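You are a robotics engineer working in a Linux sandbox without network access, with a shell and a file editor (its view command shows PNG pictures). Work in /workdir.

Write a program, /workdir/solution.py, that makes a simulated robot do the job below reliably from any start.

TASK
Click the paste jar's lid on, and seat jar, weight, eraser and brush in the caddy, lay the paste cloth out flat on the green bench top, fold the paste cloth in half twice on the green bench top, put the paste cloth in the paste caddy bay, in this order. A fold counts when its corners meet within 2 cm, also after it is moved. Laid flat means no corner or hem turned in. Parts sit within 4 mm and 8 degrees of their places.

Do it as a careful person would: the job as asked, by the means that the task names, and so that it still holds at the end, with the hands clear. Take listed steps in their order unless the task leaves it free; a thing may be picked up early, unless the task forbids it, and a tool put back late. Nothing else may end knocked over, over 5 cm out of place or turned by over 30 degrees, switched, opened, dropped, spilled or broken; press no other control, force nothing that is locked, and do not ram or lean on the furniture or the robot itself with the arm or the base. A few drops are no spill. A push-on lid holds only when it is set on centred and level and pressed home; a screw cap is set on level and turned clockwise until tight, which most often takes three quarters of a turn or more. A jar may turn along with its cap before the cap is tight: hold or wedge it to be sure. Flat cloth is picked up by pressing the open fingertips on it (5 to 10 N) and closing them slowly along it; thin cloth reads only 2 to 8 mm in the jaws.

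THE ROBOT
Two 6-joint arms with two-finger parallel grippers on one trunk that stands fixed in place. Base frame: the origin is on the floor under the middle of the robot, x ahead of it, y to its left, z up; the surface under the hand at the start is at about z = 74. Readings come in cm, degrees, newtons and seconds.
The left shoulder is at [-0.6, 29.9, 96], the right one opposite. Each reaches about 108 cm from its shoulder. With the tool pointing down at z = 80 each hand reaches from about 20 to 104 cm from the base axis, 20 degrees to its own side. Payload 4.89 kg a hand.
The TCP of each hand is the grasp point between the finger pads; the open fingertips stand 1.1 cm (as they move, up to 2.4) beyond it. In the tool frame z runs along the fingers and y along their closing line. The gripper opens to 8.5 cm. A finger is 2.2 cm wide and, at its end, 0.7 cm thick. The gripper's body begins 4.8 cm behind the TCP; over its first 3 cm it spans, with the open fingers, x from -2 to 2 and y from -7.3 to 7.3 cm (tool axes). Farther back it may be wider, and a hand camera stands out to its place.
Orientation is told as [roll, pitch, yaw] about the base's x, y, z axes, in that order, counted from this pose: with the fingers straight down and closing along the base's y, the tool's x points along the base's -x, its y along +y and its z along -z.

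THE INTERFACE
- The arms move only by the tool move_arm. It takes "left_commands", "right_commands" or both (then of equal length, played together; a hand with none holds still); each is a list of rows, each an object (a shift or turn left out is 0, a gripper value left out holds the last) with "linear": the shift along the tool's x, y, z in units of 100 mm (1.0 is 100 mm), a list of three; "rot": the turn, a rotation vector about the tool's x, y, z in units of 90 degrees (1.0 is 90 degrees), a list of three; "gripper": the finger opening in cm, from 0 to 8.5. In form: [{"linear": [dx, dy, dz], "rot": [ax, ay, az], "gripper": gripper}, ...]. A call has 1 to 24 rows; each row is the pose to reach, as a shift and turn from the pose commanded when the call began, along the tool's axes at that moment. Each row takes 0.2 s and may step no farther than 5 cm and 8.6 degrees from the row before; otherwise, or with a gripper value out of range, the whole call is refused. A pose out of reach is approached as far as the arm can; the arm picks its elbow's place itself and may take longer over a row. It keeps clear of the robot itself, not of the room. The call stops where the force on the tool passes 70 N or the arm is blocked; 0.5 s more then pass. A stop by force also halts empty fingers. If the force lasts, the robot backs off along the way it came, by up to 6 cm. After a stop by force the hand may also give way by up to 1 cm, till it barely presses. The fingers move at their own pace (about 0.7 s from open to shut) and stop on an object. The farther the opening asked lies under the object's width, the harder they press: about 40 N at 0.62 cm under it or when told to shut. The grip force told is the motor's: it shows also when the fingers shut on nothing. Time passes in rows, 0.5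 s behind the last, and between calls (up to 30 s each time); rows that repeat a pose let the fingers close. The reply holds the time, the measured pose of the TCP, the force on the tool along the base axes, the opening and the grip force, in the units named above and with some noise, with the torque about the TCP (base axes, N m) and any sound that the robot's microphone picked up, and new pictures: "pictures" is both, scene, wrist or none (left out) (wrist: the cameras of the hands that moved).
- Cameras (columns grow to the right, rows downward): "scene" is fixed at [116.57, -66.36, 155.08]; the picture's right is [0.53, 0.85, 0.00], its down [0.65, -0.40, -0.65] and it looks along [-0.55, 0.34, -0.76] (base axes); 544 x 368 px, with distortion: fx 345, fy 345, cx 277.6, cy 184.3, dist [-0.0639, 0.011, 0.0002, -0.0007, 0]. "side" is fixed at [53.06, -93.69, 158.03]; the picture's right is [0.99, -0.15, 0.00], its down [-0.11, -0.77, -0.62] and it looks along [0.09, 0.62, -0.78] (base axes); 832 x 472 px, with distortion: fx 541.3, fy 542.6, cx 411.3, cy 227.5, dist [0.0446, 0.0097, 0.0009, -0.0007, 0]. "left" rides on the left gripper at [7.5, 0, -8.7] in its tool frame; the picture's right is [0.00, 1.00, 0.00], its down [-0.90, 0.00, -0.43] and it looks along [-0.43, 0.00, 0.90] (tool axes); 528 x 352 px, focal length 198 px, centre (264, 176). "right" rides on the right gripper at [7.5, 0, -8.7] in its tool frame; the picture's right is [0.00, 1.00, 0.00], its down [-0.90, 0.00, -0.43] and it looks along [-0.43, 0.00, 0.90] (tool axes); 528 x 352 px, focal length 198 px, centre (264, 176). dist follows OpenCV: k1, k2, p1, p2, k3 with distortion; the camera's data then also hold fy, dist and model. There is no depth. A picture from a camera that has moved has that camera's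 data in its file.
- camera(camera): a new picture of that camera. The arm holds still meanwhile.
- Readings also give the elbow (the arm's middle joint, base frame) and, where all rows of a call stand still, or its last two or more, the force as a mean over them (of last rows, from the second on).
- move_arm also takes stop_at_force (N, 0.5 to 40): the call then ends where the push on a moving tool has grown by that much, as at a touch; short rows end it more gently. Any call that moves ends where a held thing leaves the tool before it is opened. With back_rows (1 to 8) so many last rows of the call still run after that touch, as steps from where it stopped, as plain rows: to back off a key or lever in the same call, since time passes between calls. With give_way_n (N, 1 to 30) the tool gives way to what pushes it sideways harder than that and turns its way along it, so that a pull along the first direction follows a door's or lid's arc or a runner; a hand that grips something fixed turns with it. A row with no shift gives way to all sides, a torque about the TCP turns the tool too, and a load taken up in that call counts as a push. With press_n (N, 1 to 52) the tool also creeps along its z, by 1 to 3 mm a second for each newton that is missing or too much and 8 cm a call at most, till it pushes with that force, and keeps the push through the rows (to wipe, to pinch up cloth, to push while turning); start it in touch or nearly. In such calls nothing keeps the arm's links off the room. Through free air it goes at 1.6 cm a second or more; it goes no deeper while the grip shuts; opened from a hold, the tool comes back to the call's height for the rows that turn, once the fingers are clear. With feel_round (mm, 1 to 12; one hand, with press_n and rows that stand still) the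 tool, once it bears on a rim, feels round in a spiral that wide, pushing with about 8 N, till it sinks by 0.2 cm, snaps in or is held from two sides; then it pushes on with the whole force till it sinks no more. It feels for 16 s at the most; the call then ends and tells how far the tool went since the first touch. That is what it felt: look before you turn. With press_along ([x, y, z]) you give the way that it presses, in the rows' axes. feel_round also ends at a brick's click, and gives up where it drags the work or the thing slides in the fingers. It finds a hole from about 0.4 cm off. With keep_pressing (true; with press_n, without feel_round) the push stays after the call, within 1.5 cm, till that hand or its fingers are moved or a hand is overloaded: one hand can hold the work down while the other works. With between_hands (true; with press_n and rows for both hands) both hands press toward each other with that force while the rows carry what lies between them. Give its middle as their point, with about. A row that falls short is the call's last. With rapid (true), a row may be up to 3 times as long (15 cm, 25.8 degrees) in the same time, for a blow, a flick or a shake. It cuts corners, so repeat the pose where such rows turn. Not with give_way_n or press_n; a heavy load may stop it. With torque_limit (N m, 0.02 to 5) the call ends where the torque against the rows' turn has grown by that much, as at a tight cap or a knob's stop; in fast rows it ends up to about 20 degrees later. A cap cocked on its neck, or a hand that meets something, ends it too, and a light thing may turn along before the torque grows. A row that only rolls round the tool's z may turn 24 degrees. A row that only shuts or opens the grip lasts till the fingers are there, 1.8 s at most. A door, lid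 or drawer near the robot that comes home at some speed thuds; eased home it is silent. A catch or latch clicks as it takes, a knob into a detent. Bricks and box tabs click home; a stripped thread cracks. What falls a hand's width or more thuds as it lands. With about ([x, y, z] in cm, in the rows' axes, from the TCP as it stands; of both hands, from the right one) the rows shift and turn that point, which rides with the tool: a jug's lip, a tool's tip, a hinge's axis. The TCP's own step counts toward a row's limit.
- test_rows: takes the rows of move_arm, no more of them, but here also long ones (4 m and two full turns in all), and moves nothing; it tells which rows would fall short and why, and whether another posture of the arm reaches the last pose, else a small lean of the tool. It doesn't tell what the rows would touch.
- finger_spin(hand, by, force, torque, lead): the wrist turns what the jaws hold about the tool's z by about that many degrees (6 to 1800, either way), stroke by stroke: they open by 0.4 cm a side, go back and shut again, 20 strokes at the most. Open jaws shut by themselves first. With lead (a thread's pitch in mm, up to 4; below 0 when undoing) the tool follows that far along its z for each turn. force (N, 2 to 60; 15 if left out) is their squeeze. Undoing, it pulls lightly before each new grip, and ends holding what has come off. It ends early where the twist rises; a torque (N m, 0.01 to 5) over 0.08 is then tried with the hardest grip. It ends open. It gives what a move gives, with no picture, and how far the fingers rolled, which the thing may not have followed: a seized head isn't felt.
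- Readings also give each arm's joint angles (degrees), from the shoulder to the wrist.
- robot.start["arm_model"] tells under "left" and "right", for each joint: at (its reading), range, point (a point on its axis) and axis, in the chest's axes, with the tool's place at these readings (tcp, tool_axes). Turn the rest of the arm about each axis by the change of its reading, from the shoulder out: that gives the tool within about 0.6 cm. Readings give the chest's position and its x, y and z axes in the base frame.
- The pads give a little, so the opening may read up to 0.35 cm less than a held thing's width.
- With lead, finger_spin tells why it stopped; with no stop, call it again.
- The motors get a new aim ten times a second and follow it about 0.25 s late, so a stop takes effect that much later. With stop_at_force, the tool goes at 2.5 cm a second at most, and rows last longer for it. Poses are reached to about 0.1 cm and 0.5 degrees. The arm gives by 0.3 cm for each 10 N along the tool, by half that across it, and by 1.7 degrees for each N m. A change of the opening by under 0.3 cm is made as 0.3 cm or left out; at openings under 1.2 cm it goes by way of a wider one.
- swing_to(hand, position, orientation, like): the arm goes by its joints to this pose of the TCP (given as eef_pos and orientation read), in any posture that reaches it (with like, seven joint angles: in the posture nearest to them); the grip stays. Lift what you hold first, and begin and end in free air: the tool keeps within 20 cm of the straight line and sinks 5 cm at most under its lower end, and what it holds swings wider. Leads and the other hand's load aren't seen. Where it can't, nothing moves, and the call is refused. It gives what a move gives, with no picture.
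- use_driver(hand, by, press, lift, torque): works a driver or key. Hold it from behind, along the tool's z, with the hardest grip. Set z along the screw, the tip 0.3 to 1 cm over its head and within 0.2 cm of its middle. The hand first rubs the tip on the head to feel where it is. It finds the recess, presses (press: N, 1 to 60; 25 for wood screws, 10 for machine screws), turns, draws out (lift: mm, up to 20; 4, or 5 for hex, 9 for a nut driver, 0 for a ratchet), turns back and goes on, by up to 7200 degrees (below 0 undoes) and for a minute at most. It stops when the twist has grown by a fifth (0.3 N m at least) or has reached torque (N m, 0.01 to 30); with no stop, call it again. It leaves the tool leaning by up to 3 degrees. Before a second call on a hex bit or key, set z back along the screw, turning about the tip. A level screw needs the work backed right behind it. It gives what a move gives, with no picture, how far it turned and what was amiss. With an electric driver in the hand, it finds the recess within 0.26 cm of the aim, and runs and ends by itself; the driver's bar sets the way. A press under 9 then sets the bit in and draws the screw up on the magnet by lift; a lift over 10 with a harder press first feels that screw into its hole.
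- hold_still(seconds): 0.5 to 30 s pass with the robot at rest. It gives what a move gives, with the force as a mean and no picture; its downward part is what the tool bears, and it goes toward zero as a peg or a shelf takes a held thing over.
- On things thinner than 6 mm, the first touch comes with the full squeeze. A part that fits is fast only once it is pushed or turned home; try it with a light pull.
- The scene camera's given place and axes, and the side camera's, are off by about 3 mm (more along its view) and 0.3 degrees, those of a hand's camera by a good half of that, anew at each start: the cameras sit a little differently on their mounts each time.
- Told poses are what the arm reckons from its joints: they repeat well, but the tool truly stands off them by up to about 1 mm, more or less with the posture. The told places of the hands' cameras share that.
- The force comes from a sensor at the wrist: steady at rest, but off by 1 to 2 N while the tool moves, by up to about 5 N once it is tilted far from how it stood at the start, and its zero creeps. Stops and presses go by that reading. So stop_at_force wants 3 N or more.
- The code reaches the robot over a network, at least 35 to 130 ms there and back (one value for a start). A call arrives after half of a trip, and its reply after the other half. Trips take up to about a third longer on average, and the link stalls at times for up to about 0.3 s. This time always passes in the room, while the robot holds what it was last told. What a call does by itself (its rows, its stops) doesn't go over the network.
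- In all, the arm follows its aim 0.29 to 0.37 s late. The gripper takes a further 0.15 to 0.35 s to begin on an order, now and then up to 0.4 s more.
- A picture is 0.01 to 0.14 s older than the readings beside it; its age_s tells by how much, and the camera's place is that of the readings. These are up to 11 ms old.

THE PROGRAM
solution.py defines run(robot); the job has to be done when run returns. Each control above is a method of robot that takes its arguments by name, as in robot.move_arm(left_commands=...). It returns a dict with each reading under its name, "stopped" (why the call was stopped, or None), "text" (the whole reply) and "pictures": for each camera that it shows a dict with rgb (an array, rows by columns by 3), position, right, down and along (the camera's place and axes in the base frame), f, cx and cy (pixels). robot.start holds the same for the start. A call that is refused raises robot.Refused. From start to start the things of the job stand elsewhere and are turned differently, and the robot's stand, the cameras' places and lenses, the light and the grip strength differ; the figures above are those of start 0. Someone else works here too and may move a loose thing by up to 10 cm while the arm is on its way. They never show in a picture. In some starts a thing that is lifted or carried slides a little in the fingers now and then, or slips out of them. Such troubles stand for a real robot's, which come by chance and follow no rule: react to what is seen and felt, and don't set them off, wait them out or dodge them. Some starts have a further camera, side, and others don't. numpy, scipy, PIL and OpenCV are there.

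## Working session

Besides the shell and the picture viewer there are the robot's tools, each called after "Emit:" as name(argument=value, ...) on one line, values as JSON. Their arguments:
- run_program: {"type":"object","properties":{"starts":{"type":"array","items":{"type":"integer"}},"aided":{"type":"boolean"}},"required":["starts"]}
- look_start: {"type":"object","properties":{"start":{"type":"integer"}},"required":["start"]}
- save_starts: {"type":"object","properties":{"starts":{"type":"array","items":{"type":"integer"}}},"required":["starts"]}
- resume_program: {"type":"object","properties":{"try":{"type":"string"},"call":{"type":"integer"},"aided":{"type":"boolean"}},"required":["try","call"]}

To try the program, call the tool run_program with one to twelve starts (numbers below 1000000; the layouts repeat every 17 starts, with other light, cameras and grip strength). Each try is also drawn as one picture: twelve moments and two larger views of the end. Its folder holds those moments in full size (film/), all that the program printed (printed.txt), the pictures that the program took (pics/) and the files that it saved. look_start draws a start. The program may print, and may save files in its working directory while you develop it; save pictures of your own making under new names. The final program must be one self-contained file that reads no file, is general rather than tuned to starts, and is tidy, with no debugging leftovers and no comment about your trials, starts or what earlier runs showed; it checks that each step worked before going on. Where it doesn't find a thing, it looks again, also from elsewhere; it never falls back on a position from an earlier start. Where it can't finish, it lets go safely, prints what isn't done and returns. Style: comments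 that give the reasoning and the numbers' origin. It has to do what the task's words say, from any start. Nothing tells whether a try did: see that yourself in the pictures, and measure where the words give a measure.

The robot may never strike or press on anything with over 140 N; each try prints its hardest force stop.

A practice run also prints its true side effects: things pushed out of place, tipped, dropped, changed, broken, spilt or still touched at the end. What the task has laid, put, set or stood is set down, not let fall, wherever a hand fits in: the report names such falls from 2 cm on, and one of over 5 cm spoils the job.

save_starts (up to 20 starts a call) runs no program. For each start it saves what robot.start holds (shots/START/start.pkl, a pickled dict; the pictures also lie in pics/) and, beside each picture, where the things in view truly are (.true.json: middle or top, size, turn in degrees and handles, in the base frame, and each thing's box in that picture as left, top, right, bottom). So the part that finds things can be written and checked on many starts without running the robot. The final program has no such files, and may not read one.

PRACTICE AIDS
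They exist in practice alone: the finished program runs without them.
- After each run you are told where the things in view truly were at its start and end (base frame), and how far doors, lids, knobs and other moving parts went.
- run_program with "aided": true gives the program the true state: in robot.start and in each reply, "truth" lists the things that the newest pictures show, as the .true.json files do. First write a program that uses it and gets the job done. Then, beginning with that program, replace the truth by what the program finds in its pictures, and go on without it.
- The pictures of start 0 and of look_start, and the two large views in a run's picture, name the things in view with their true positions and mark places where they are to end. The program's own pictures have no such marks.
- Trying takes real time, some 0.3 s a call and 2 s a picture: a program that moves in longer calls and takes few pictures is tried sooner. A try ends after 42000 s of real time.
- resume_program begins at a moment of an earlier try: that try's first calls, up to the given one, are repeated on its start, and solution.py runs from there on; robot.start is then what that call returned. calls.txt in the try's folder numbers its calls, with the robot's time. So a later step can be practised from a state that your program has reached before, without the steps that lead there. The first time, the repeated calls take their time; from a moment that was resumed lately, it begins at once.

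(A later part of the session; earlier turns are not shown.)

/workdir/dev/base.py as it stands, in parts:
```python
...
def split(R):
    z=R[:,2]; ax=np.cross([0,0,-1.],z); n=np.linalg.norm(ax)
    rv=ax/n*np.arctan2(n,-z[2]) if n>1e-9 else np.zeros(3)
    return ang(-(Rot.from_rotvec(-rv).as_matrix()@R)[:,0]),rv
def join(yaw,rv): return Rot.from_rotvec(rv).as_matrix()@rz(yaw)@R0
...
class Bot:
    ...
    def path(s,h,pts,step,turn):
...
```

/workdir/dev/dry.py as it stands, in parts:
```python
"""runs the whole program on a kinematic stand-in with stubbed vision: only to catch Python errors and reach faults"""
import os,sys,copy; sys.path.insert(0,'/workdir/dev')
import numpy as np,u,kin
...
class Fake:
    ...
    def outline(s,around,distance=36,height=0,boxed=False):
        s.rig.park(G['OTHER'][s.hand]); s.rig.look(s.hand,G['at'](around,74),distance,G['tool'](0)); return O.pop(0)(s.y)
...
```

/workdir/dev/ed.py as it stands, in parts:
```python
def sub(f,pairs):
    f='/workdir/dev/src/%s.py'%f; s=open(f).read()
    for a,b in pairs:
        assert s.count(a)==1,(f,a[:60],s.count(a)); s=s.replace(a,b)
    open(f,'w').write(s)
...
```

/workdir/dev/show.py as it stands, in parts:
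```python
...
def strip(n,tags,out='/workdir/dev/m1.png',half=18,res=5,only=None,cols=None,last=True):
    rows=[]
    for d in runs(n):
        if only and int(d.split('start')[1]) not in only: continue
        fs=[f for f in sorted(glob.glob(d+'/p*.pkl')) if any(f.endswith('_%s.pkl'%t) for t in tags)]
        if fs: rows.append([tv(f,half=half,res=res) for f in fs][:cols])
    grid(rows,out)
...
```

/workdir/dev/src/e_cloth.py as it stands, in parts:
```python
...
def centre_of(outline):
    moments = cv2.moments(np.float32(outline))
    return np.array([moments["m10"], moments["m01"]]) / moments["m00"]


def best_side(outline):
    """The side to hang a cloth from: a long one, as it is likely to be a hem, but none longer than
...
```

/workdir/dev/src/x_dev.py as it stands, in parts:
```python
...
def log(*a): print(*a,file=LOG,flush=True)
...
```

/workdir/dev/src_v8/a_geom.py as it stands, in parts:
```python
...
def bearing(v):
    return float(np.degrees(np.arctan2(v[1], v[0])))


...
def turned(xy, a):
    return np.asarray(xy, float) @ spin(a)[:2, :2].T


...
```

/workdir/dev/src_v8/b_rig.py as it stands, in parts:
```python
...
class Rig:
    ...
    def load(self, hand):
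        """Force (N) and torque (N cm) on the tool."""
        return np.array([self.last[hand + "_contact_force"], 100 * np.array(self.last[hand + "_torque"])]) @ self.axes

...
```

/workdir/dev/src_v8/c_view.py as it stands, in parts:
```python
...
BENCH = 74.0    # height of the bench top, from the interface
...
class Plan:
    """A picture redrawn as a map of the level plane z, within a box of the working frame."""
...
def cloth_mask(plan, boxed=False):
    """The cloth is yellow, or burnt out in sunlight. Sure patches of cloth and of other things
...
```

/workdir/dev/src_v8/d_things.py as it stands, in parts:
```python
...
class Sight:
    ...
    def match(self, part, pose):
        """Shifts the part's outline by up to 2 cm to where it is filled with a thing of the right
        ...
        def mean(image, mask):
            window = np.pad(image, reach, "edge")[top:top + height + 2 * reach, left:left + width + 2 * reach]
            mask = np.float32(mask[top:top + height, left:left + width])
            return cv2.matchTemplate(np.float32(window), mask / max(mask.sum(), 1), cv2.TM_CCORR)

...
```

```bash
cd /workdir && cat dev/src/c_view.py dev/src/c_fit.py dev/src/d_things.py
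```

```text
# ---------------------------------------------------------------- pictures

BENCH = 74.0    # height of the bench top, from the interface


def project(shot, points):
    """Pixel columns and rows of points, with OpenCV's lens model where the camera has one."""
    d = np.asarray(points, float) - shot["position"]
    depth = np.maximum(d @ shot["along"], 1e-3)
    x, y = d @ shot["right"] / depth, d @ shot["down"] / depth
    if shot.get("dist") is not None:
        k1, k2, p1, p2, k3 = shot["dist"]
        r = np.minimum(x * x + y * y, 4)
        gain = 1 + r * (k1 + r * (k2 + r * k3))
        x, y = (x * gain + 2 * p1 * x * y + p2 * (r + 2 * x * x),
                y * gain + 2 * p2 * x * y + p1 * (r + 2 * y * y))
    return np.stack([shot["f"] * x + shot["cx"], shot.get("fy", shot["f"]) * y + shot["cy"]], -1)


def on_level(shot, pixels, z):
    """Where the rays through these pixels of a hand's camera meet the level z."""
    x, y = np.moveaxis((pixels - np.array([shot["cx"], shot["cy"]])) / shot["f"], -1, 0)
    rays = shot["along"] + x[..., None] * shot["right"] + y[..., None] * shot["down"]
    return shot["position"][:2] + rays[..., :2] * (z - shot["position"][2]) / np.minimum(rays[..., 2:], -1e-3)


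def sample(image, pixels):
    rows = np.moveaxis(pixels[..., ::-1] - 0.5, -1, 0)
    return np.stack([ndimage.map_coordinates(image[..., c], rows, float, 1, "nearest")
                     for c in range(image.shape[2])], -1)


class Plan:
    """A picture redrawn as a map of the level plane z, within a box of the working frame."""

    def __init__(self, shot, low, high, z=BENCH, scale=5, rows=1000):
        self.low, self.scale = np.array(low, float), scale
        self.x, self.y = np.meshgrid(*[np.arange(a, b, 1 / scale) for a, b in zip(low, high)], indexing="ij")
        pixels = project(shot, np.stack([self.x, self.y, np.full_like(self.x, z)], -1))
        self.seen = np.all((pixels > 1) & (pixels < [shot["rgb"].shape[1] - 1, min(rows, len(shot["rgb"]) - 1)]), -1)
        self.rgb = sample(shot["rgb"], pixels) + 1

    def outline(self, mask):
        rings = cv2.findContours(mask.astype(np.uint8), cv2.RETR_EXTERNAL, cv2.CHAIN_APPROX_NONE)[0]
        return max(rings, key=cv2.contourArea)[:, 0, ::-1] / self.scale + self.low


def tints(rgb):
    """Redness, blueness and brightness as logarithms, so that dim and bright light look alike."""
    log = np.log(rgb)
    return log[..., 0] - log[..., 1], log[..., 2] - log[..., 1], log[..., 1]


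def tints_off_bench(rgb, seen=True):
    """The tints less the bench's own, which takes out the camera's colour cast. The bench is
    the greenest thing in view."""
    red, blue, light = tints(ndimage.gaussian_filter(rgb, (0.8, 0.8, 0)))
    seen = np.broadcast_to(seen, red.shape)
    lit = seen & (light > np.percentile(light[seen], 90) - 0.7)
    green = red + blue
    bench = lit & (red < np.percentile(red[lit & (green < np.percentile(green[lit], 60))], 10) + 0.06)
    return [t - np.median(t[bench]) for t in (red, blue, light)]


def largest(mask):
    labels, count = ndimage.label(mask)
    return ndimage.binary_fill_holes(labels == 1 + np.argmax(np.bincount(labels.ravel(), minlength=2)[1:]))


def burnt_out(plan):
    """Where red and green are both at the sensor's limit, and where blue is too. The limit falls
    off by a fifth toward a picture's rim, but the colours' ratio stays, so that is taken from
    where green is at its highest. Sunlit bench is greener."""
    smooth = ndimage.gaussian_filter(plan.rgb, (1.3, 1.3, 0))
    limit = np.percentile(smooth[plan.seen], 99.5, 0)
    red, green, blue = np.moveaxis(smooth / limit, -1, 0)
    ratio = np.clip(np.percentile((red / green)[plan.seen & (green > 0.98)], 80), 0.96, 1)
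    burnt = (green > 0.8) & (red < green + 0.06) & ((red > ratio * green - 0.012) | (smooth[..., 0] > 255))
    burnt &= (limit[0] > 165) & (smooth[..., 0] > 0.96 * smooth[..., 1])
    return burnt, burnt & (blue > green - 0.012) & (smooth[..., 2] > 0.93 * smooth[..., 1])


def cloth_mask(plan, boxed=False):
    """The cloth is yellow, or burnt out in sunlight. Sure patches of cloth and of other things
    are grown until they meet at the sharpest edge between them. Beyond the bench's edge only
    light yellow is sure, as the floor may be brown or sunlit; pure white may be the tray."""
    red, blue, light = tints_off_bench(plan.rgb, plan.seen)
    yellow = (red > 0.1) & (blue < -0.2 - 1.6 * np.maximum(red - 0.27, 0)) & (light > np.where(plan.x < 0.5, -0.7, -1.4))
    burnt, white = burnt_out(plan)
    like = (yellow | burnt) & plan.seen
    core = ndimage.binary_erosion(like & (yellow | ~white & (plan.x > 0) & (not boxed)), iterations=3)
    core = ndimage.binary_fill_holes(core & largest(ndimage.binary_dilation(core, iterations=6)))
    if core.sum() < 4 * plan.scale ** 2:
        return core & False
    pale = (red > 0.1) & (light > 0) & (blue < 0.1) & (plan.x > 0)
    seeds = core + 2 * ~ndimage.binary_dilation(like | pale, iterations=3) * ~core
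    seeds[ndimage.distance_transform_edt(~core) > 3.3 * plan.scale] = 2
    colours = np.clip(128 + np.stack([500 * red, 150 * blue, 100 * light], -1) - [60, 0, 0], 0, 255)
    grown = cv2.watershed(colours.astype(np.uint8), seeds.astype(np.int32))
    return largest(ndimage.binary_opening(grown != 2) & ndimage.binary_dilation(grown == 1))


def corners_of(outline, arm=4.5):
    """Places where an outline turns like a corner of the cloth: two straight hems at a right
    angle. Each comes as (flaw, point, bearing of the diagonal), the likeliest first."""
    way = np.append(0, np.cumsum(np.linalg.norm(np.diff(outline, axis=0), axis=1)))
    ring = np.stack([np.interp(np.arange(0, way[-1], 0.25), way, c) for c in outline.T], -1)
    steps, found = np.arange(3, round(4 * arm)), []
    for k, point in enumerate(ring):
        hems = [ring.take(k + way * steps, 0, mode="wrap") for way in (1, -1)]
        fits = [np.linalg.svd(hem - hem.mean(0), full_matrices=False) for hem in hems]
        a, b = (fit[2][0] * np.sign(fit[2][0] @ (hem[-1] - hem[0])) for fit, hem in zip(fits, hems))
        angle = wrap(bearing(b) - bearing(a))
        if 55 < abs(angle) < 125:
            corner = hems[0].mean(0) + a * np.linalg.solve(np.stack([a, -b], 1), hems[1].mean(0) - hems[0].mean(0))[0]
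            inside = cv2.pointPolygonTest(np.float32(ring), tuple(corner + 2 * (a + b)), False) > 0
            flaw = sum(fit[1][1] for fit in fits) + abs(abs(angle) - 90) / 25 + norm(corner - point)
            found += [(flaw, corner, bearing(a + b))] * inside
    best = []
    for corner in sorted(found, key=lambda corner: corner[0]):
        best += [corner] * all(norm(corner[1] - other[1]) > 3 for other in best)
    return best


# ---------------------------------------------------------------- fitting shapes to pictures

FINGER_ROW = 195    # in a hand's picture the fingertips begin just below this row


def line(a, b, z, foot=False, step=0.5):
    """Edge points as rows of x, y, z, the edge's direction, and whether it is at the foot."""
    a, b = np.array(a, float), np.array(b, float)
    count = max(3, round(norm(b - a) / step))
    return np.array([[*(a + (b - a) * (k + 1) / (count + 1)), z, *(b - a) / norm(b - a), foot] for k in range(count)])


def box(x, y, z, foot=False, step=0.5):
    corners = [(x[0], y[0]), (x[1], y[0]), (x[1], y[1]), (x[0], y[1])]
    return np.concatenate([line(a, b, z, foot, step) for a, b in zip(corners, corners[1:] + corners[:1])])


def ring(radius, z, foot=False, centre=(0, 0)):
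    return np.array([[*(centre + radius * unit(a)), z, *unit(a + 90), foot] for a in range(0, 360, 10)])


def placed(shape, pose):
    """The points of a shape whose origin is at pose: x, y, z and its turn about the vertical."""
    return shape[:, :3] @ spin(pose[3]).T + pose[:3]


def remounted(shot, error):
    """A picture's camera, shifted and turned along its own axes by six numbers (cm, degrees)."""
    axes = np.array([shot["right"], shot["down"], shot["along"]])
    right, down, along = Rotation.from_rotvec(error[3:], degrees=True).as_matrix().T @ axes
    return {**shot, "position": shot["position"] + error[:3] @ axes, "right": right, "down": down, "along": along}


class Edges:
    """The colour edges of a picture. Hue counts more than light, which shadows change too."""

    def __init__(self, shot, blur=0.9, rows=FINGER_ROW):
        self.shot, self.rows = shot, min(rows, len(shot["rgb"]) - 3)
        red, blue, light = tints(shot["rgb"].astype(np.float32) + 40)
        smooth = cv2.GaussianBlur(np.dstack([light, 2 * red, 2 * blue]), (0, 0), blur)
        self.slopes = [np.float32(blur * slope) for slope in np.gradient(smooth, axis=(1, 0))]

    def visible(self, shape, pose):
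        """The part of a shape that the picture can show, and the edges' normals in it."""
        points, along = placed(shape, pose), np.pad(turned(shape[:, 3:5], pose[3]), ((0, 0), (0, 1)))
        pixels = project(self.shot, points)
        facing = np.cross(self.shot["position"] - points, along)[:, 2] > 0
        keep = (facing | (shape[:, 5] == 0)) & np.all(
            (pixels > 3) & (pixels < [self.shot["rgb"].shape[1] - 3, self.rows]), 1)
        way = project(self.shot, points[keep] + 0.01 * along[keep]) - pixels[keep]
        return shape[keep], way[:, ::-1] * [1, -1] / np.linalg.norm(way, axis=1, keepdims=True)

    def strength(self, pixels, normals):
        """How sharply the colour changes across an edge at these pixels, and not along it."""
        at_pixels = np.float32(pixels - 0.5)
        du, dv = (cv2.remap(slope, at_pixels, None, cv2.INTER_LINEAR) for slope in self.slopes)
        u, v = normals[:, :1], normals[:, 1:]
        across, along = np.linalg.norm(du * u + dv * v, axis=-1), np.linalg.norm(dv * u - du * v, axis=-1)
        return np.maximum(across - 0.6 * along, 0)

    def search(self, shape, pose, reach, swing, step):
        """The pose, within reach (cm) and swing (degrees), at which most edges are met."""
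        size = np.linalg.norm(shape[:, :2], axis=1).mean()
        line_of = np.linspace(-reach, reach, 2 * round(reach / step) + 1)
        shifts = np.array([[x, y, 0] for x in line_of for y in line_of])
        best = 0.0, np.array(pose, float)
        for turn in np.linspace(-swing, swing, 2 * round(np.radians(swing) * size / step) + 1):
            trial = pose + np.array([0, 0, 0, turn])
            part, normals = self.visible(shape, trial)
            if len(part) > 12:
                found = self.strength(project(self.shot, placed(part, trial) + shifts[:, None]), normals)
                scores = (found / (found + 0.07)).mean(1)
                if scores.max() > best[0]:
                    best = scores.max(), trial + [*shifts[scores.argmax()], 0]
        return best[1]

    def matches(self, shape, pose, reach):
        """Pairs points of the shape with the sharpest edge within reach (pixels) across them."""
        part, normals = self.visible(shape, pose)
        if len(part) == 0:
            return part, normals, normals, np.zeros(0)
        steps = np.arange(-reach, reach + 0.01, 0.25)
        pixels = project(self.shot, placed(part, pose))
        found = ndimage.gaussian_filter1d(self.strength(pixels + steps[:, None, None] * normals, normals), 1.5, 0, mode="nearest")
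        peak, every = found.argmax(0), np.arange(len(part))
        inner = np.clip(peak, 1, len(steps) - 2)
        before, top, after = (found[inner + k, every] for k in (-1, 0, 1))
        offset = steps[inner] + 0.125 * np.clip((after - before) / (2 * top - before - after + 1e-9), -2, 2)
        return part, normals, pixels + offset[:, None] * normals, (peak == inner) * top / (top + 0.02)


def adjust(pairs, shots, pose, leeway, width):
    """Robust least squares over paired edge points. The unknowns are the pose and the camera's
    error (see remounted), each held to its first value within its leeway."""
    start = values = np.array([*pose, *np.zeros(6)])
    weights = np.concatenate([pair[3] for pair in pairs])

    def misses(v):
        return np.concatenate([((project(remounted(shot, v[4:]), placed(part, v[:4])) - target) * normals).sum(1)
                               for shot, (part, normals, target, _) in zip(shots, pairs)])

    for width in (3 * width, width):
        # Pixels along one edge err alike, so each counts as known to 1.5 pixels only.
        trust = weights / np.hypot(1, misses(values) / width) / 1.5
        values = least_squares(lambda v: np.append(trust * misses(v), (v - start) / leeway),
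                               values, x_scale=leeway, max_nfev=4).x
    found = (np.abs(misses(values)) < 1) & (weights > 0.4)
    return values[:4], found.sum() / max(len(found), 20), values[4:]


def settle(edges, shape, pose, swing, rise=0):
    """Draws a pose that is right to about two pixels onto the edges."""
    leeway = np.array([1, 1, rise, swing, *np.zeros(6)]) + 1e-4
    for width in (3, 2, 1.5):
        pose, share, _ = adjust([edges.matches(shape, pose, width)], [edges.shot], pose, leeway, 0.3 * width)
    return pose, share


def fit(shot, shape, pose, reach, swing=0, rise=0, rows=FINGER_ROW):
    """The pose of a shape near a guess, and the share of its edges that bear it out. It may lie
    within reach (cm) aside, swing (degrees) turned and rise (cm) higher or lower. The search
    steps by three pixels on a blurred picture, then by one."""
    pixel = norm(shot["position"] - pose[:3]) / shot["f"]
    size = np.linalg.norm(shape[:, :2], axis=1).mean()
    coarse, sharp, fits = Edges(shot, 2.2, rows), Edges(shot, 0.9, rows), []
    for lift in np.linspace(-rise, rise, 2 * round(rise / 0.4) + 1):
        found = coarse.search(shape, pose + np.array([0, 0, lift, 0]), reach, swing, 3 * pixel)
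        found = sharp.search(shape, found, 5 * pixel, min(swing, np.degrees(3 * pixel / size)), pixel)
        fits.append(settle(sharp, shape, found, swing, rise))
    return max(fits, key=lambda found: found[1])


def calibrate(shots, shape, pose):
    """A hand camera's error, from pictures of one shape taken with the wrist rolled differently.
    The leeways are the interface's figures for how differently a camera sits."""
    poses = [fit(shot, shape, pose, 2.5, 3, 0.8)[0] for shot in shots]
    error = np.zeros(6)
    for width in (2, 2, 1.5):
        pairs = [Edges(remounted(shot, error)).matches(shape, seen, width) for shot, seen in zip(shots, poses)]
        pose, share, error = adjust(pairs, shots, pose, np.array([2, 2, 1e-4, 5, 0.2, 0.2, 0.4, 0.2, 0.2, 0.2]), 0.6)
        poses = [pose] * len(shots)
    return pose, share, error
# ---------------------------------------------------------------- the things

# All sizes are measured from close pictures. The caddy's origin is the middle of its bay;
# its pockets lie in a row on the bay's right, and the brush's forks beyond them.
BAY_WALL = box((-10.6, 10.6), (-10.4, 10.4), 2.8)
CADDY = np.concatenate([
    BAY_WALL, box((-10, 10), (-9.8, 9.8), 2.8),
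    box((-10.6, 10.6), (-20.7, 10.4), 0, foot=True, step=1),
    *[line(a, b, z) for z, y0, y1 in ((2.0, -17.5, -10.4), (0.8, -20.7, -17.5))
      for a, b in (((-10.6, y1), (-10.6, y0)), ((-10.6, y0), (10.6, y0)), ((10.6, y0), (10.6, y1)))],
    ring(2.6, 2.0, centre=(6.8, -13.97)), ring(2.08, 2.0, centre=(-7.16, -13.97)),
    box((-1.84, 1.3), (-16.05, -11.89), 2.0)])
TRAY = np.concatenate([box((-10, 10), (-11.3, 11.3), 1.8), box((-9.7, 9.7), (-11, 11), 1.8),
                       box((-10, 10), (-11.3, 11.3), 0, foot=True, step=1)])


def find_caddy(shot):
    """The caddy's pose and the share of its edges found. A wooden oblong of its size with
    other colours around it is a first guess; the edges decide."""
    ahead = on_level(shot, np.array([shot["cx"], shot["cy"]]), BENCH).round()
    plan = Plan(shot, ahead - 80, ahead + 80, BENCH + 1.5, 1)
    red, blue, _ = tints_off_bench(plan.rgb, plan.seen)
    wood = np.float32(plan.seen & (red > 0.5 * np.percentile(red[plan.seen], 97)) & (blue > -0.35))
    grid, guesses = np.moveaxis(np.mgrid[-24:25, -24:25], 0, -1), []
    for turn in range(-90, 90, 4):
        outside = (np.abs(turned(grid, -turn)) - [10.6, 15.55]).max(-1)
        body, rim = outside < 0, (outside > 1) & (outside < 4)
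        scores = cv2.filter2D(wood, -1, body / body.sum() - rim / rim.sum(), borderType=cv2.BORDER_CONSTANT)
        middle = plan.low + np.unravel_index(scores.argmax(), scores.shape)
        guesses.append((scores.max(), [*middle + turned([0, 5.15], turn), BENCH, turn]))
    guesses.sort(key=lambda guess: -guess[0])
    return max((fit(shot, CADDY, np.array(guess), 2.5, 4, rows=1000) for _, guess in guesses[:8:2]),
               key=lambda found: found[1])


def front_edge(shots, low, high, rows=1000):
    """The x at y = 0 and the turn of the bench's front edge, sought within a box: going inward,
    the picture turns green and light there. Medians pass over whatever hides a part of it."""
    points = []
    for shot in shots:
        plan = Plan(shot, low, high, BENCH, 10, rows)
        red, _, light = tints(ndimage.gaussian_filter(plan.rgb, (2, 5, 0)))
        step = ndimage.gaussian_filter1d(light - 3 * red, 3, 0, order=1)
        step[~ndimage.binary_erosion(plan.seen, iterations=8)] = 0
        points += [(plan.x[column.argmax(), 0], y) for y, column in zip(plan.y[0, ::5], step.T[::5]) if column.max() > 0.01]
    if len(points) < 40:
        raise Trouble("the bench's front edge is not to be seen")
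    slope, x = siegelslopes(*np.transpose(points))
    return x, -np.degrees(np.arctan(slope))


@dataclass(eq=False)
class Part:
    name: str
    shape: np.ndarray       # its edges, turned as it lies in the caddy, the origin at its foot
    height: float
    colour: Callable        # of its top, from the tints relative to the bench
    width: float = 0        # between the jaws
    tips: float = 0         # height of the fingertips over its foot, clear of the pocket's rim
    seat: tuple = ()        # where its foot belongs in the caddy
    turns: tuple = ()       # the turns at which it looks the same; none if it is round
    tinted: np.ndarray = None   # the edges of what has that colour, where not all of it does
    toppled: bool = False
    asked: float = 0        # the opening asked of the jaws that hold it


def is_blue(red, blue, light):
    return (blue > 0.3) & (red < 0.25)


LID = Part("lid", np.concatenate([ring(2.6, 1.15), ring(2.6, 0, foot=True)]), 1.2, is_blue, 5.2, 0.2)
OPEN_JAR = Part("jar", np.concatenate([ring(2.4, 4.8), ring(2.5, 0.1, foot=True)]), 4.8,
                lambda red, blue, light: (abs(red - 0.24) < 0.15) & (abs(blue - 0.1) < 0.2) & (light > -0.2))
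JAR = Part("jar", np.concatenate([ring(2.6, 5.25), ring(2.5, 0.1, foot=True)]), 5.3, is_blue,
           5.2, 3.1, (6.8, -13.97, 0.8))
WEIGHT = Part("weight", np.concatenate([ring(2, 2.3), ring(1.05, 4.3)[::2], ring(2, 0.05, foot=True)]), 4.3,
              lambda red, blue, light: (blue < -0.3) & (red > 0.2), 4.0, 1.4, (-7.16, -13.97, 0.8))
ERASER = Part("eraser", np.concatenate([box((-1.5, 1.5), (-2, 2), z, z < 1, 0.3) for z in (2.75, 0.05)]), 2.8,
              lambda red, blue, light: (red > 0.1) & (blue > -0.03) & (light > -0.8),
              4.0, 1.5, (-0.27, -13.97, 0.8), (0, 180))
# The red handle reaches from -8.5 to 3 cm; ferrule and bristles point toward the jar. It is
# six-sided and held across its edges, so it gets half the squeeze: the full one can roll it.
BRUSH = Part("brush", np.concatenate([*[line((-8.5, y), (3, y), 0.65) for y in (-0.7, 0.7)],
                                      *[line((x, -0.6), (x, 0.6), 0.8, step=0.15) for x in (-8.5, 3, 5.5, 8.5)]]),
             1.3, lambda red, blue, light: (red > 0.45) & (blue > -0.08) & (light < red - 0.55),
             1.5, 0.2, (0, -19.1, 2.2), (0,), asked=1.2)
JAR.tinted, BRUSH.tinted = np.concatenate([ring(2.6, 5.25), ring(2.6, 4.1)]), BRUSH.shape[BRUSH.shape[:, 0] <= 3]
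SEATED = (JAR, WEIGHT, ERASER, BRUSH)


def on_its_side(part, grip):
    """A round part that lies with its top toward +x. Its origin is under the height grip."""
    def tipped(shape):
        return None if shape is None else shape[:, 2::-1] * [1, 1, -1] + [-grip, 0, part.width / 2]

    return replace(part, shape=tipped(part.shape), tinted=tipped(part.tinted), height=part.width,
                   tips=part.width / 2 - 0.9, turns=(0,), toppled=True)


TOPPLED = {JAR: [on_its_side(JAR, 2.6)], WEIGHT: [on_its_side(WEIGHT, 1.3)]}


def brush_slip(shot, spine):
    """How far the held brush has shifted along itself, by where its handle shows between the
    fingers. spine gives the points of its top at distances from its middle, as they should be."""
    marks, slips = np.arange(-12, 12, 0.2), np.arange(-10, 10, 0.2)
    pixels = project(shot, spine(marks))
    red = BRUSH.colour(*sample(np.dstack(tints_off_bench(shot["rgb"] + 1.0)), pixels).T)
    handle = np.abs(marks - slips[:, None] + 2.75) < 5.75
    return slips[((red != handle) & (pixels[:, 1] > 0)).sum(1).argmin()]


FOUND = 0.4     # a part with clear bench all round scores about 0.8


class Sight:
    """A hand's picture, sorted by colour into the green bench and the things on it."""

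    def __init__(self, shot):
        self.shot = shot
        self.tints = tints_off_bench(shot["rgb"][:FINGER_ROW] + 1.0)
        self.things = (self.tints[0] > 0.12) | (np.abs(self.tints[1]) > 0.25)

    def outline_of(self, shape, pose):
        return cv2.convexHull(np.int32(project(self.shot, placed(shape, pose)).clip(-500, 1000)))

    def body(self, shape, pose):
        return cv2.fillConvexPoly(np.zeros(self.things.shape, np.uint8), self.outline_of(shape, pose), 1)

    def shows(self, part, pose):
        """Whether the part's colour fills a good share of its outline at this pose."""
        body = self.body(part.shape, pose) > 0
        return body.any() and part.colour(*self.tints)[body].mean() > 0.3

    def match(self, part, pose):
        """Shifts the part's outline by up to 2 cm to where it is filled with a thing of the right
        colour and has bench around it. Returns a score from 0 to 1 and the pose."""
        body, colour = self.body(part.shape, pose), part.colour(*self.tints)
        if body.sum() < 0.9 * cv2.contourArea(self.outline_of(part.shape, pose)) or not body.any():
            return 0, pose
        rim = cv2.dilate(body, np.ones((9, 9), np.uint8)) - body
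        left, top, width, height = cv2.boundingRect(rim | body)
        reach = round(2 * self.shot["f"] / norm(self.shot["position"] - pose[:3]))

        def mean(image, mask):
            window = np.pad(image, reach, "edge")[top:top + height + 2 * reach, left:left + width + 2 * reach]
            mask = np.float32(mask[top:top + height, left:left + width])
            return cv2.matchTemplate(np.float32(window), mask / max(mask.sum(), 1), cv2.TM_CCORR)

        tinted = self.body(part.tinted, pose) if part.toppled and part.tinted is not None else body
        scores = (mean(self.things, body) ** 2 - mean(self.things, rim)) * np.minimum(mean(colour, tinted) / 0.45, 1)
        if part is BRUSH:
            # So that it isn't seen end for end, the red must lie in the handle and not in the head.
            handle = self.body(part.tinted, pose)
            red = mean(colour, handle) - mean(colour, body > handle)
            scores -= 0.7 * (red.max() - red) + 0.25 * (1 - mean(self.things, body > handle))
        middle = pose[:3] + [0, 0, part.height / 2]
        shift = np.array(np.unravel_index(scores.argmax(), scores.shape)[::-1]) - reach
        moved = on_level(self.shot, project(self.shot, middle) + shift, middle[2])
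        return scores.max(), np.array([*moved, *pose[2:]])

    def guesses(self, part):
        """Poses that would explain the patches of a part's colour on the bench's front half."""
        labels, _ = ndimage.label(ndimage.binary_erosion(part.colour(*self.tints)))
        for label in np.flatnonzero(np.bincount(labels.ravel())[1:] > 15) + 1:
            spot = on_level(self.shot, np.argwhere(labels == label)[:, ::-1] + 0.5, BENCH + 0.7 * part.height)
            spread, ways = np.linalg.eigh(np.cov(spot.T))
            centre, way = spot.mean(0), ways[:, 1]
            if spread[1] > 25 or not (-1 < centre[0] < 40 and -70 < centre[1] < 20):
                continue
            turns = range(0, 360 // len(part.turns), 10) if part.turns else [0]
            offset = (0, 0) if part.tinted is None else part.tinted[:, :2].mean(0)
            for turn in (bearing(way), bearing(-way)) if part is BRUSH else turns:
                yield np.array([*(centre - turned(offset, turn)), BENCH, turn])

    def find(self, part, near=None):
        """A score from 0 to 1 and the pose, fitted to the edges, of a part on the bench."""
        matches = [self.match(part, guess) for guess in (self.guesses(part) if near is None else [near])]
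        score, pose = max(matches, key=lambda match: match[0], default=(0, None))
        if score < FOUND or part.toppled:
            return score, pose
        return score, settle(Edges(self.shot), part.shape, self.match(part, pose)[1], 10 if part.turns else 0)[0]

    def on_caddy(self, part, caddy, others):
        """The places that a part covers somewhere on the caddy: the largest patch of its colour
        that is neither wood nor one of the others, (part, pose). None if its size is wrong."""
        room = cv2.dilate(self.body(CADDY, caddy + [0, 0, 1, 0]), np.ones((9, 9), np.uint8)) > 0
        for other, pose in others:
            room &= cv2.dilate(self.body(other.shape, pose), np.ones((7, 7), np.uint8)) == 0
        red, blue, _ = (tint - np.median(tint[room]) for tint in self.tints)
        patch = largest(ndimage.binary_opening(room & part.colour(*self.tints) & (np.hypot(red, blue) > 0.22)))
        patch &= 0.1 < patch.sum() / max(1, self.body(part.shape, caddy - [0, 5, 0, 0]).sum()) < 2
        return on_level(self.shot, np.argwhere(patch)[:, ::-1] + 0.5, BENCH + 0.8 + 0.7 * part.height)

    def clutter(self, part, pose):
        """Places around a part where something else is on the bench."""
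        others = ndimage.binary_opening(self.things) & (cv2.dilate(self.body(part.shape, pose), np.ones((9, 9), np.uint8)) == 0)
        places = on_level(self.shot, np.argwhere(others)[::3, ::-1] + 0.5, BENCH + 1.5)
        return places[places[:, 0] > 1.5]
```

```bash
cd /workdir && cat dev/t_flat.py; ls runs | tail -15; ls runs/036* | head -30; grep -n -B8 -A6 '^far' runs/036_start465/log.txt | cut -c1-230
```

```text
import re,glob,sys,numpy as np
R=[]
for r in sys.argv[1].split(','):
  for d in sorted(glob.glob('/workdir/runs/%s_start*'%r)):
    L=[l for l in open(d+'/log.txt') if l.startswith(('LAID','half'))]
    for i,l in enumerate(L):
        m=re.match(r'LAID area (\S+) lack (\S+) .*\| (\[\[.*\]\]) (\S+) (\S+)',l)
        if not m or float(m[2])>1.8: continue
        C=np.array([float(x) for x in re.findall(r'-?[\d.]+',m[3])]).reshape(4,3)
        s=[np.linalg.norm(C[k,:2]-C[k-1,:2]) for k in range(4)]; dg=[np.linalg.norm(C[k,:2]-C[k+2,:2]) for k in range(2)]
        R.append((float(m[2]),float(m[1]),d[-3:],min(s),min(dg),C[:,2].max(),m[4],m[5],C[:,0].min(),'FOLDED' if i+1<len(L) and L[i+1].startswith('half') else ''))
for r in sorted(R): 
    if r[0]>float(sys.argv[2]) or r[3]<24.3 or r[5]>1.3: print('lack %.1f area %.2f %s side %.1f diag %.1f z %.1f open %s top %s xmin %.1f %s'%r)
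print(len(R),np.histogram([r[0] for r in R if r[-1]],np.arange(-.55,1.2,.2)))
035_start441
035_start444
035_start449
036_start456
036_start457
036_start458
036_start459
036_start460
036_start461
036_start462
036_start463
036_start464
036_start465
036_start466
036_start467
runs/036_start456:
calls.txt
film
film.png
log.txt
p001_v.pkl
p002_v.pkl
p003_cal.pkl
p004_cal.pkl
p005_cal.pkl
p006_edge.pkl
p007_edge.pkl
p008_seek_jar.pkl
p009_seek_jar.pkl
p010_over_jar.pkl
p011_seek_lid.pkl
p012_seek_lid.pkl
p013_over_lid.pkl
p014_close_lid.pkl
p015_close_jar.pkl
p016_seek_jar.pkl
p017_seek_jar.pkl
p018_over_jar.pkl
p019_close_jar.pkl
p020_caddy_jar.pkl
p021_set_jar.pkl
p022_seek_weight.pkl
p023_seek_weight.pkl
p024_over_weight.pkl
p025_close_weight.pkl
51-  aims 1.5 {'right': -10, 'left': -20} right hand would fall short: row 5, 6, 7, 8 (row 5: the arm would meet the robot's body; short by 8.9 cm and 1.0 degrees; another posture of the arm reaches the
52-  aims 1.5 {'right': -15, 'left': -7.5} right hand would fall short: row 6, 7, 8 (row 6: the arm would meet the robot's body; short by 1.6 cm and 0.0 degrees; another posture of the arm reaches the la
53-  aims 1.5 {'right': -15, 'left': -15} right hand would fall short: row 6, 7, 8 (row 6: the arm would meet the robot's body; short by 1.6 cm and 0.0 degrees; another posture of the arm reaches the la
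54-  aims 1.5 {'right': -15, 'left': -25} right hand would fall short: row 6, 7, 8 (row 6: the arm would meet the robot's body; short by 1.5 cm and 0.0 degrees; another posture of the arm reaches the la
55-  aims 1.5 {'right': -20, 'left': -10.0} right hand would fall short: row 7, 8 (row 7: the arm would meet the robot's body; short by 2.8 cm and 0.0 degrees; another posture of the arm reaches the last 
56-  aims 1.5 {'right': -20, 'left': -20} right hand would fall short: row 7, 8 (row 7: the arm would meet the robot's body; short by 2.8 cm and 0.0 degrees; another posture of the arm reaches the last 
57-  aims 1.5 {'right': -20, 'left': -30} right hand would fall short: row 8, 9 (row 8: the arm would meet the robot's body; short by 2.8 cm and 0.0 degrees; another posture of the arm reaches the last 
58-bite [('r', -25, [2.0, 1.0, 3.0], 0.21), ('l', -12.5, [0.0, 1.0, 0.0], 0.16)]
59:far 24.5
60-TROUBLE the cloth was not found
61-TROUBLE the cloth was not found
62-TROUBLE the cloth was not found
63-TROUBLE the cloth was not found
64-TROUBLE the cloth was not found
65-TROUBLE the cloth was not found
```

```bash
cd /workdir && cat > dev/t_trail.py <<'E'
import re,glob,sys,pickle,numpy as np,cv2
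sys.path.insert(0,'/workdir/dev')
src=''.join(open('/workdir/dev/src/%s.py'%f).read() for f in 'a_geom b_rig c_view c_fit d_things d_parts e_cloth'.split())
exec('\n'.join(l for l in src.split('\n') if not l.endswith('#D')))
R=[]
for r in sys.argv[1].split(','):
  for d in sorted(glob.glob('/workdir/runs/%s_start*'%r)):
    L=[l for l in open(d+'/log.txt') if l.startswith(('LAID','far','comb','bite','TROUBLE','pinch'))]
    pics=sorted(glob.glob(d+'/p*_laid.pkl'))
    P={}
    for f in pics:
        q=pickle.load(open(f,'rb'))
        if 'corners' in q: P[str((q['corners']-[0,0,74]).round(1).tolist()).replace(', ',' ')]=q
    for i,l in enumerate(L):
        if l.startswith(('far','comb')):
            j=max(k for k in range(i) if L[k].startswith('LAID'))
            m=re.match(r'LAID area (\S+) lack (\S+) side (\S+) idle (\S+) \| (\[\[.*\]\]) (\S+)',L[j])
            if float(m[1])>0.8: continue
            q=P.get(m[5]); 
            if q is None: continue
            c=q['corners'][:,:2].mean(0)
            plan=Plan(q,(-6,c[1]-30),c+[24,30],BENCH+0.2); o=plan.outline(cloth_mask(plan)); s=best_side(o)
            a=bearing(s[1]-s[0]); cen=turned(centre_of(o)-s.mean(0),-a)[1]; deep=turned(o-s.mean(0),-a)[:,1].max()
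            nx=next((x for x in L[i+1:] if x.startswith(('LAID','TROUBLE'))),'')
            R.append((l.split()[0],float(m[1]),d[-3:],float(m[3]),cen,deep,re.findall(r'(0\.\d+)\)',L[i-1]),nx[:32].strip()))
for r in sorted(R): print('%s %.2f %s side %.1f centre %.1f deep %.1f %s -> %s'%r)
E
python3 dev/t_trail.py 028,032,033,034,036
```

```text
comb 0.27 457 side 27.7 centre 3.7 deep 7.7 ['0.4', '0.29'] -> LAID area 0.49 lack 9.3 side 23.
comb 0.32 410 side 23.0 centre 6.3 deep 16.5 ['0.29', '0.29'] -> LAID area 0.80 lack 3.6 side 25.
comb 0.33 457 side 22.3 centre 4.8 deep 12.2 ['0.32', '0.36'] -> LAID area 0.27 lack 10.7 side 27
comb 0.38 423 side 19.7 centre 5.6 deep 14.3 ['0.36', '0.29'] -> LAID area 0.68 lack 8.3 side 23.
comb 0.41 440 side 24.9 centre 6.2 deep 16.5 ['0.24', '0.16'] -> LAID area 0.77 lack 11.0 side 25
comb 0.42 402 side 21.3 centre 6.6 deep 17.0 ['0.21', '0.44'] -> LAID area 0.41 lack 15.3 side 23
comb 0.42 442 side 26.8 centre 5.0 deep 10.4 ['0.23'] -> LAID area 0.61 lack 5.4 side 24.
comb 0.43 431 side 21.0 centre 8.7 deep 22.3 ['0.29', '0.24'] -> LAID area 0.67 lack 8.5 side 22.
comb 0.45 410 side 25.9 centre 8.6 deep 23.2 ['0.23', '0.21'] -> LAID area 0.46 lack 11.2 side 18
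comb 0.46 410 side 18.4 centre 9.4 deep 25.9 ['0.23', '0.21'] -> LAID area 0.93 lack 5.1 side 22.
comb 0.46 421 side 21.1 centre 8.5 deep 23.1 ['0.15', '0.25'] -> LAID area 0.94 lack 1.4 side 25.
comb 0.46 421 side 22.2 centre 7.1 deep 16.4 ['0.21', '0.25'] -> LAID area 0.62 lack 8.5 side 25.
comb 0.47 401 side 21.9 centre 6.4 deep 17.2 ['0.24', '0.24'] -> LAID area 0.98 lack 2.3 side 25.
comb 0.47 428 side 22.0 centre 6.4 deep 15.6 ['0.24', '0.24'] -> LAID area 0.60 lack 9.5 side 22.
comb 0.47 436 side 19.6 centre 8.6 deep 23.1 ['0.18', '0.22'] -> LAID area 0.94 lack 1.4 side 26.
comb 0.47 440 side 20.7 centre 6.3 deep 17.1 ['0.2', '0.44'] -> LAID area 0.54 lack 10.8 side 25
comb 0.47 455 side 25.4 centre 7.1 deep 18.0 ['0.32', '0.16'] -> LAID area 0.55 lack 10.3 side 25
comb 0.47 461 side 17.3 centre 8.0 deep 16.4 ['0.15', '0.25'] -> LAID area 0.74 lack 4.0 side 25.
comb 0.49 453 side 20.9 centre 8.8 deep 24.2 ['0.21', '0.16'] -> LAID area 0.79 lack 5.1 side 26.
comb 0.49 457 side 23.5 centre 6.5 deep 14.3 ['0.24', '0.29'] -> LAID area 0.63 lack 6.2 side 26.
comb 0.50 440 side 23.8 centre 8.5 deep 23.1 ['0.24', '0.32'] -> LAID area 0.43 lack 10.8 side 17
comb 0.52 406 side 23.4 centre 7.3 deep 18.8 ['0.29'] -> LAID area 0.95 lack 2.7 side 26.
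comb 0.54 404 side 25.3 centre 6.7 deep 16.4 ['0.15', '0.15'] -> LAID area 1.07 lack 0.1 side 25.
comb 0.54 440 side 25.8 centre 7.2 deep 18.1 ['0.16', '0.16'] -> LAID area 0.81 lack 8.2 side 26.
comb 0.55 410 side 25.6 centre 6.7 deep 13.5 ['0.23', '0.29'] -> LAID area 0.56 lack 6.1 side 26.
comb 0.55 442 side 24.8 centre 6.6 deep 13.3 ['0.23', '0.23'] -> TROUBLE the left hand could not
comb 0.55 455 side 19.4 centre 9.0 deep 23.4 ['0.21', '0.21'] -> LAID area 0.97 lack 3.0 side 24.
comb 0.55 455 side 25.4 centre 9.1 deep 22.3 ['0.21', '0.32'] -> LAID area 0.57 lack 15.6 side 21
comb 0.56 410 side 26.2 centre 6.6 deep 13.5 ['0.23', '0.29'] -> LAID area 0.53 lack 6.7 side 25.
comb 0.56 421 side 26.3 centre 6.8 deep 15.4 ['0.29', '0.25'] -> LAID area 0.61 lack 7.6 side 25.
comb 0.57 455 side 21.0 centre 8.6 deep 23.3 ['0.21', '0.16'] -> LAID area 1.04 lack 0.8 side 25.
comb 0.57 458 side 22.0 centre 8.5 deep 22.2 ['0.18', '0.15'] -> LAID area 1.07 lack 1.0 side 25.
comb 0.58 448 side 20.1 centre 8.2 deep 17.9 ['0.15', '0.21'] -> LAID area 1.07 lack -0.2 side 25
comb 0.59 456 side 23.1 centre 7.8 deep 20.2 ['0.16', '0.2'] -> LAID area 0.73 lack 9.6 side 22.
comb 0.60 409 side 21.0 centre 8.5 deep 20.1 ['0.29', '0.29'] -> LAID area 0.74 lack 4.5 side 26.
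comb 0.62 421 side 25.4 centre 9.2 deep 20.8 ['0.32', '0.29'] -> LAID area 0.56 lack 7.2 side 26.
comb 0.62 426 side 21.4 centre 8.0 deep 19.9 ['0.24', '0.27'] -> LAID area 0.70 lack 10.7 side 25
comb 0.62 460 side 18.3 centre 10.3 deep 22.6 ['0.24', '0.15'] -> LAID area 0.69 lack 4.5 side 22.
comb 0.63 457 side 25.5 centre 8.2 deep 17.3 ['0.24', '0.29'] -> LAID area 0.67 lack 5.6 side 23.
comb 0.63 457 side 26.1 centre 7.6 deep 16.0 ['0.29', '0.24'] -> LAID area 0.63 lack 5.7 side 25.
comb 0.67 440 side 22.6 centre 11.0 deep 22.7 ['0.16', '0.16'] -> LAID area 0.83 lack 8.0 side 26.
comb 0.68 423 side 23.0 centre 10.0 deep 21.8 ['0.23'] -> LAID area 1.03 lack 4.8 side 25.
comb 0.69 452 side 22.1 centre 9.6 deep 19.9 ['0.24', '0.16'] -> LAID area 0.94 lack 2.5 side 26.
comb 0.69 460 side 22.8 centre 9.6 deep 19.8 ['0.15', '0.24'] -> LAID area 0.94 lack 1.7 side 25.
comb 0.71 425 side 21.4 centre 10.0 deep 20.8 ['0.15', '0.25'] -> LAID area 0.90 lack 4.5 side 26.
comb 0.72 443 side 21.6 centre 10.1 deep 21.5 ['0.3', '0.3'] -> LAID area 0.82 lack 3.7 side 25.
comb 0.73 427 side 21.9 centre 9.3 deep 22.9 ['0.28', '0.25'] -> LAID area 0.82 lack 10.3 side 23
comb 0.74 452 side 22.4 centre 10.2 deep 21.0 ['0.32', '0.24'] -> LAID area 0.69 lack 4.2 side 22.
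comb 0.76 432 side 22.1 centre 10.7 deep 22.4 ['0.15', '0.25'] -> LAID area 0.94 lack 1.6 side 26.
comb 0.76 435 side 21.8 centre 10.6 deep 22.4 ['0.24', '0.32'] -> LAID area 0.83 lack 3.6 side 25.
comb 0.77 407 side 22.2 centre 10.8 deep 22.6 ['0.29', '0.29'] -> LAID area 0.81 lack 3.1 side 25.
comb 0.77 425 side 21.8 centre 10.7 deep 23.0 ['0.2', '0.25'] -> LAID area 0.71 lack 3.6 side 21.
comb 0.77 442 side 22.1 centre 10.5 deep 22.5 ['0.23', '0.23'] -> LAID area 0.82 lack 3.4 side 25.
comb 0.77 446 side 22.1 centre 10.5 deep 22.4 ['0.24', '0.27'] -> LAID area 0.91 lack 2.9 side 25.
comb 0.79 453 side 26.5 centre 9.5 deep 20.6 ['0.23', '0.23'] -> LAID area 0.81 lack 6.3 side 25.
far 0.60 428 side 22.2 centre 8.0 deep 21.3 ['0.2', '0.2'] -> LAID area 0.87 lack 2.2 side 25.
far 0.61 442 side 24.7 centre 7.3 deep 15.0 ['0.15', '0.15'] -> LAID area 0.89 lack 2.4 side 24.
far 0.62 424 side 25.6 centre 7.8 deep 18.8 ['0.15', '0.15'] -> LAID area 0.86 lack 2.2 side 25.
far 0.62 446 side 26.1 centre 7.4 deep 15.0 ['0.2', '0.2'] -> LAID area 0.88 lack 2.3 side 25.
far 0.64 465 side 26.4 centre 8.0 deep 21.2 ['0.21', '0.16'] -> TROUBLE the cloth was not found
far 0.67 403 side 20.1 centre 10.3 deep 21.6 ['0.24', '0.16'] -> LAID area 0.62 lack 5.5 side 21.
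far 0.67 457 side 23.9 centre 8.2 deep 18.1 ['0.16', '0.16'] -> LAID area 0.86 lack 2.4 side 25.
far 0.70 426 side 25.8 centre 8.8 deep 22.0 ['0.17', '0.17'] -> LAID area 0.87 lack 2.2 side 25.
far 0.74 409 side 26.0 centre 8.8 deep 18.2 ['0.2', '0.16'] -> LAID area 0.83 lack 2.8 side 25.
far 0.74 461 side 25.8 centre 8.9 deep 18.2 ['0.15', '0.15'] -> LAID area 0.86 lack 2.3 side 25.
far 0.76 403 side 21.6 centre 10.6 deep 22.5 ['0.16', '0.24'] -> LAID area 0.77 lack 2.6 side 22.
far 0.78 409 side 19.3 centre 11.2 deep 23.0 ['0.16', '0.24'] -> LAID area 0.73 lack 3.2 side 21.
far 0.78 431 side 25.3 centre 9.6 deep 20.3 ['0.19', '0.19'] -> LAID area 0.86 lack 2.2 side 25.
far 0.79 403 side 21.0 centre 10.7 deep 24.6 ['0.24', '0.16'] -> LAID area 0.72 lack 3.1 side 20.
far 0.80 410 side 25.4 centre 9.7 deep 20.4 ['0.16', '0.16'] -> LAID area 0.87 lack 2.3 side 25.
far 0.80 449 side 24.5 centre 10.0 deep 21.2 ['0.16', '0.16'] -> LAID area 0.86 lack 2.4 side 25.
```

```bash
cd /workdir && grep -v '^  aims\|^saw\|^  down\|^  touch' runs/036_start457/log.txt | tail -75 | cut -c1-200
```

```text
                    ~~~~~~~~~~~~~~^^^^^^^^^^^^^^^^^^^^^^^^^^^^^^^^^^^^
  File "solution.py", line 1392, in bring_out
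    self.slide(middle + turned(lever, along), along, to, part)
    ~~~~~~~~~~^^^^^^^^^^^^^^^^^^^^^^^^^^^^^^^^^^^^^^^^^^^^^^^^
  File "solution.py", line 1368, in slide
    rig.shift(hand, [0, 0, -3.8], step=1, stop_at_force=3.5)
    ~~~~~~~~~^^^^^^^^^^^^^^^^^^^^^^^^^^^^^^^^^^^^^^^^^^^^^^^
  File "solution.py", line 270, in shift
    return self.go(hand, (self.pose(hand)[0] + by, None), **options)
           ~~~~~~~^^^^^^^^^^^^^^^^^^^^^^^^^^^^^^^^^^^^^^^^^^^^^^^^^^
  File "solution.py", line 267, in go
    return self.move({hand: path}, **options)
           ~~~~~~~~~^^^^^^^^^^^^^^^^^^^^^^^^^
  File "solution.py", line 255, in move
    reply = self.call("move_arm", **{hand + "_commands": own[:count] for hand, own in rows.items()}, **options)
  File "solution.py", line 1694, in call
    if s.last['time']>LIMIT: raise RuntimeError('dev time limit')
                             ^^^^^^^^^^^^^^^^^^^^^^^^^^^^^^^^^^^^
RuntimeError: dev time limit

During handling of the above exception, another exception occurred:

Traceback (most recent call last):
  File "solution.py", line 1824, in run
    work(rig, parts, to_do)
    ~~~~^^^^^^^^^^^^^^^^^^^
  File "solution.py", line 1807, in work
    persist(cloth.return_tray, cloth.put_down)
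    ~~~~~~~^^^^^^^^^^^^^^^^^^^^^^^^^^^^^^^^^^^
  File "solution.py", line 1782, in persist
    return step()
  File "solution.py", line 1296, in return_tray
    self.measure_tray(self.tray)
    ~~~~~~~~~~~~~~~~~^^^^^^^^^^^
  File "solution.py", line 1267, in measure_tray
    shot = self.rig.look(self.hand, at(near, BENCH), distance, tool(yaw))
  File "solution.py", line 317, in look
    self.travel(hand, point, axes, 87, grip=grip)
    ~~~~~~~~~~~^^^^^^^^^^^^^^^^^^^^^^^^^^^^^^^^^^
  File "solution.py", line 289, in travel
    return self.go(hand, *path, (point, axes), **options)
           ~~~~~~~^^^^^^^^^^^^^^^^^^^^^^^^^^^^^^^^^^^^^^^
  File "solution.py", line 267, in go
    return self.move({hand: path}, **options)
           ~~~~~~~~~^^^^^^^^^^^^^^^^^^^^^^^^^
  File "solution.py", line 255, in move
    reply = self.call("move_arm", **{hand + "_commands": own[:count] for hand, own in rows.items()}, **options)
  File "solution.py", line 1694, in call
    if s.last['time']>LIMIT: raise RuntimeError('dev time limit')
                             ^^^^^^^^^^^^^^^^^^^^^^^^^^^^^^^^^^^^
RuntimeError: dev time limit

During handling of the above exception, another exception occurred:

Traceback (most recent call last):
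  File "solution.py", line 1827, in run
    rig.park(hand)
    ~~~~~~~~^^^^^^
  File "solution.py", line 308, in park
    self.travel(hand, point, tool(self.heading(hand, point)), 92)
    ~~~~~~~~~~~^^^^^^^^^^^^^^^^^^^^^^^^^^^^^^^^^^^^^^^^^^^^^^^^^^
  File "solution.py", line 289, in travel
    return self.go(hand, *path, (point, axes), **options)
           ~~~~~~~^^^^^^^^^^^^^^^^^^^^^^^^^^^^^^^^^^^^^^^
  File "solution.py", line 267, in go
    return self.move({hand: path}, **options)
           ~~~~~~~~~^^^^^^^^^^^^^^^^^^^^^^^^^
  File "solution.py", line 255, in move
    reply = self.call("move_arm", **{hand + "_commands": own[:count] for hand, own in rows.items()}, **options)
  File "solution.py", line 1694, in call
    if s.last['time']>LIMIT: raise RuntimeError('dev time limit')
                             ^^^^^^^^^^^^^^^^^^^^^^^^^^^^^^^^^^^^
RuntimeError: dev time limit

END 1400.4 calls 822 real 6976
```

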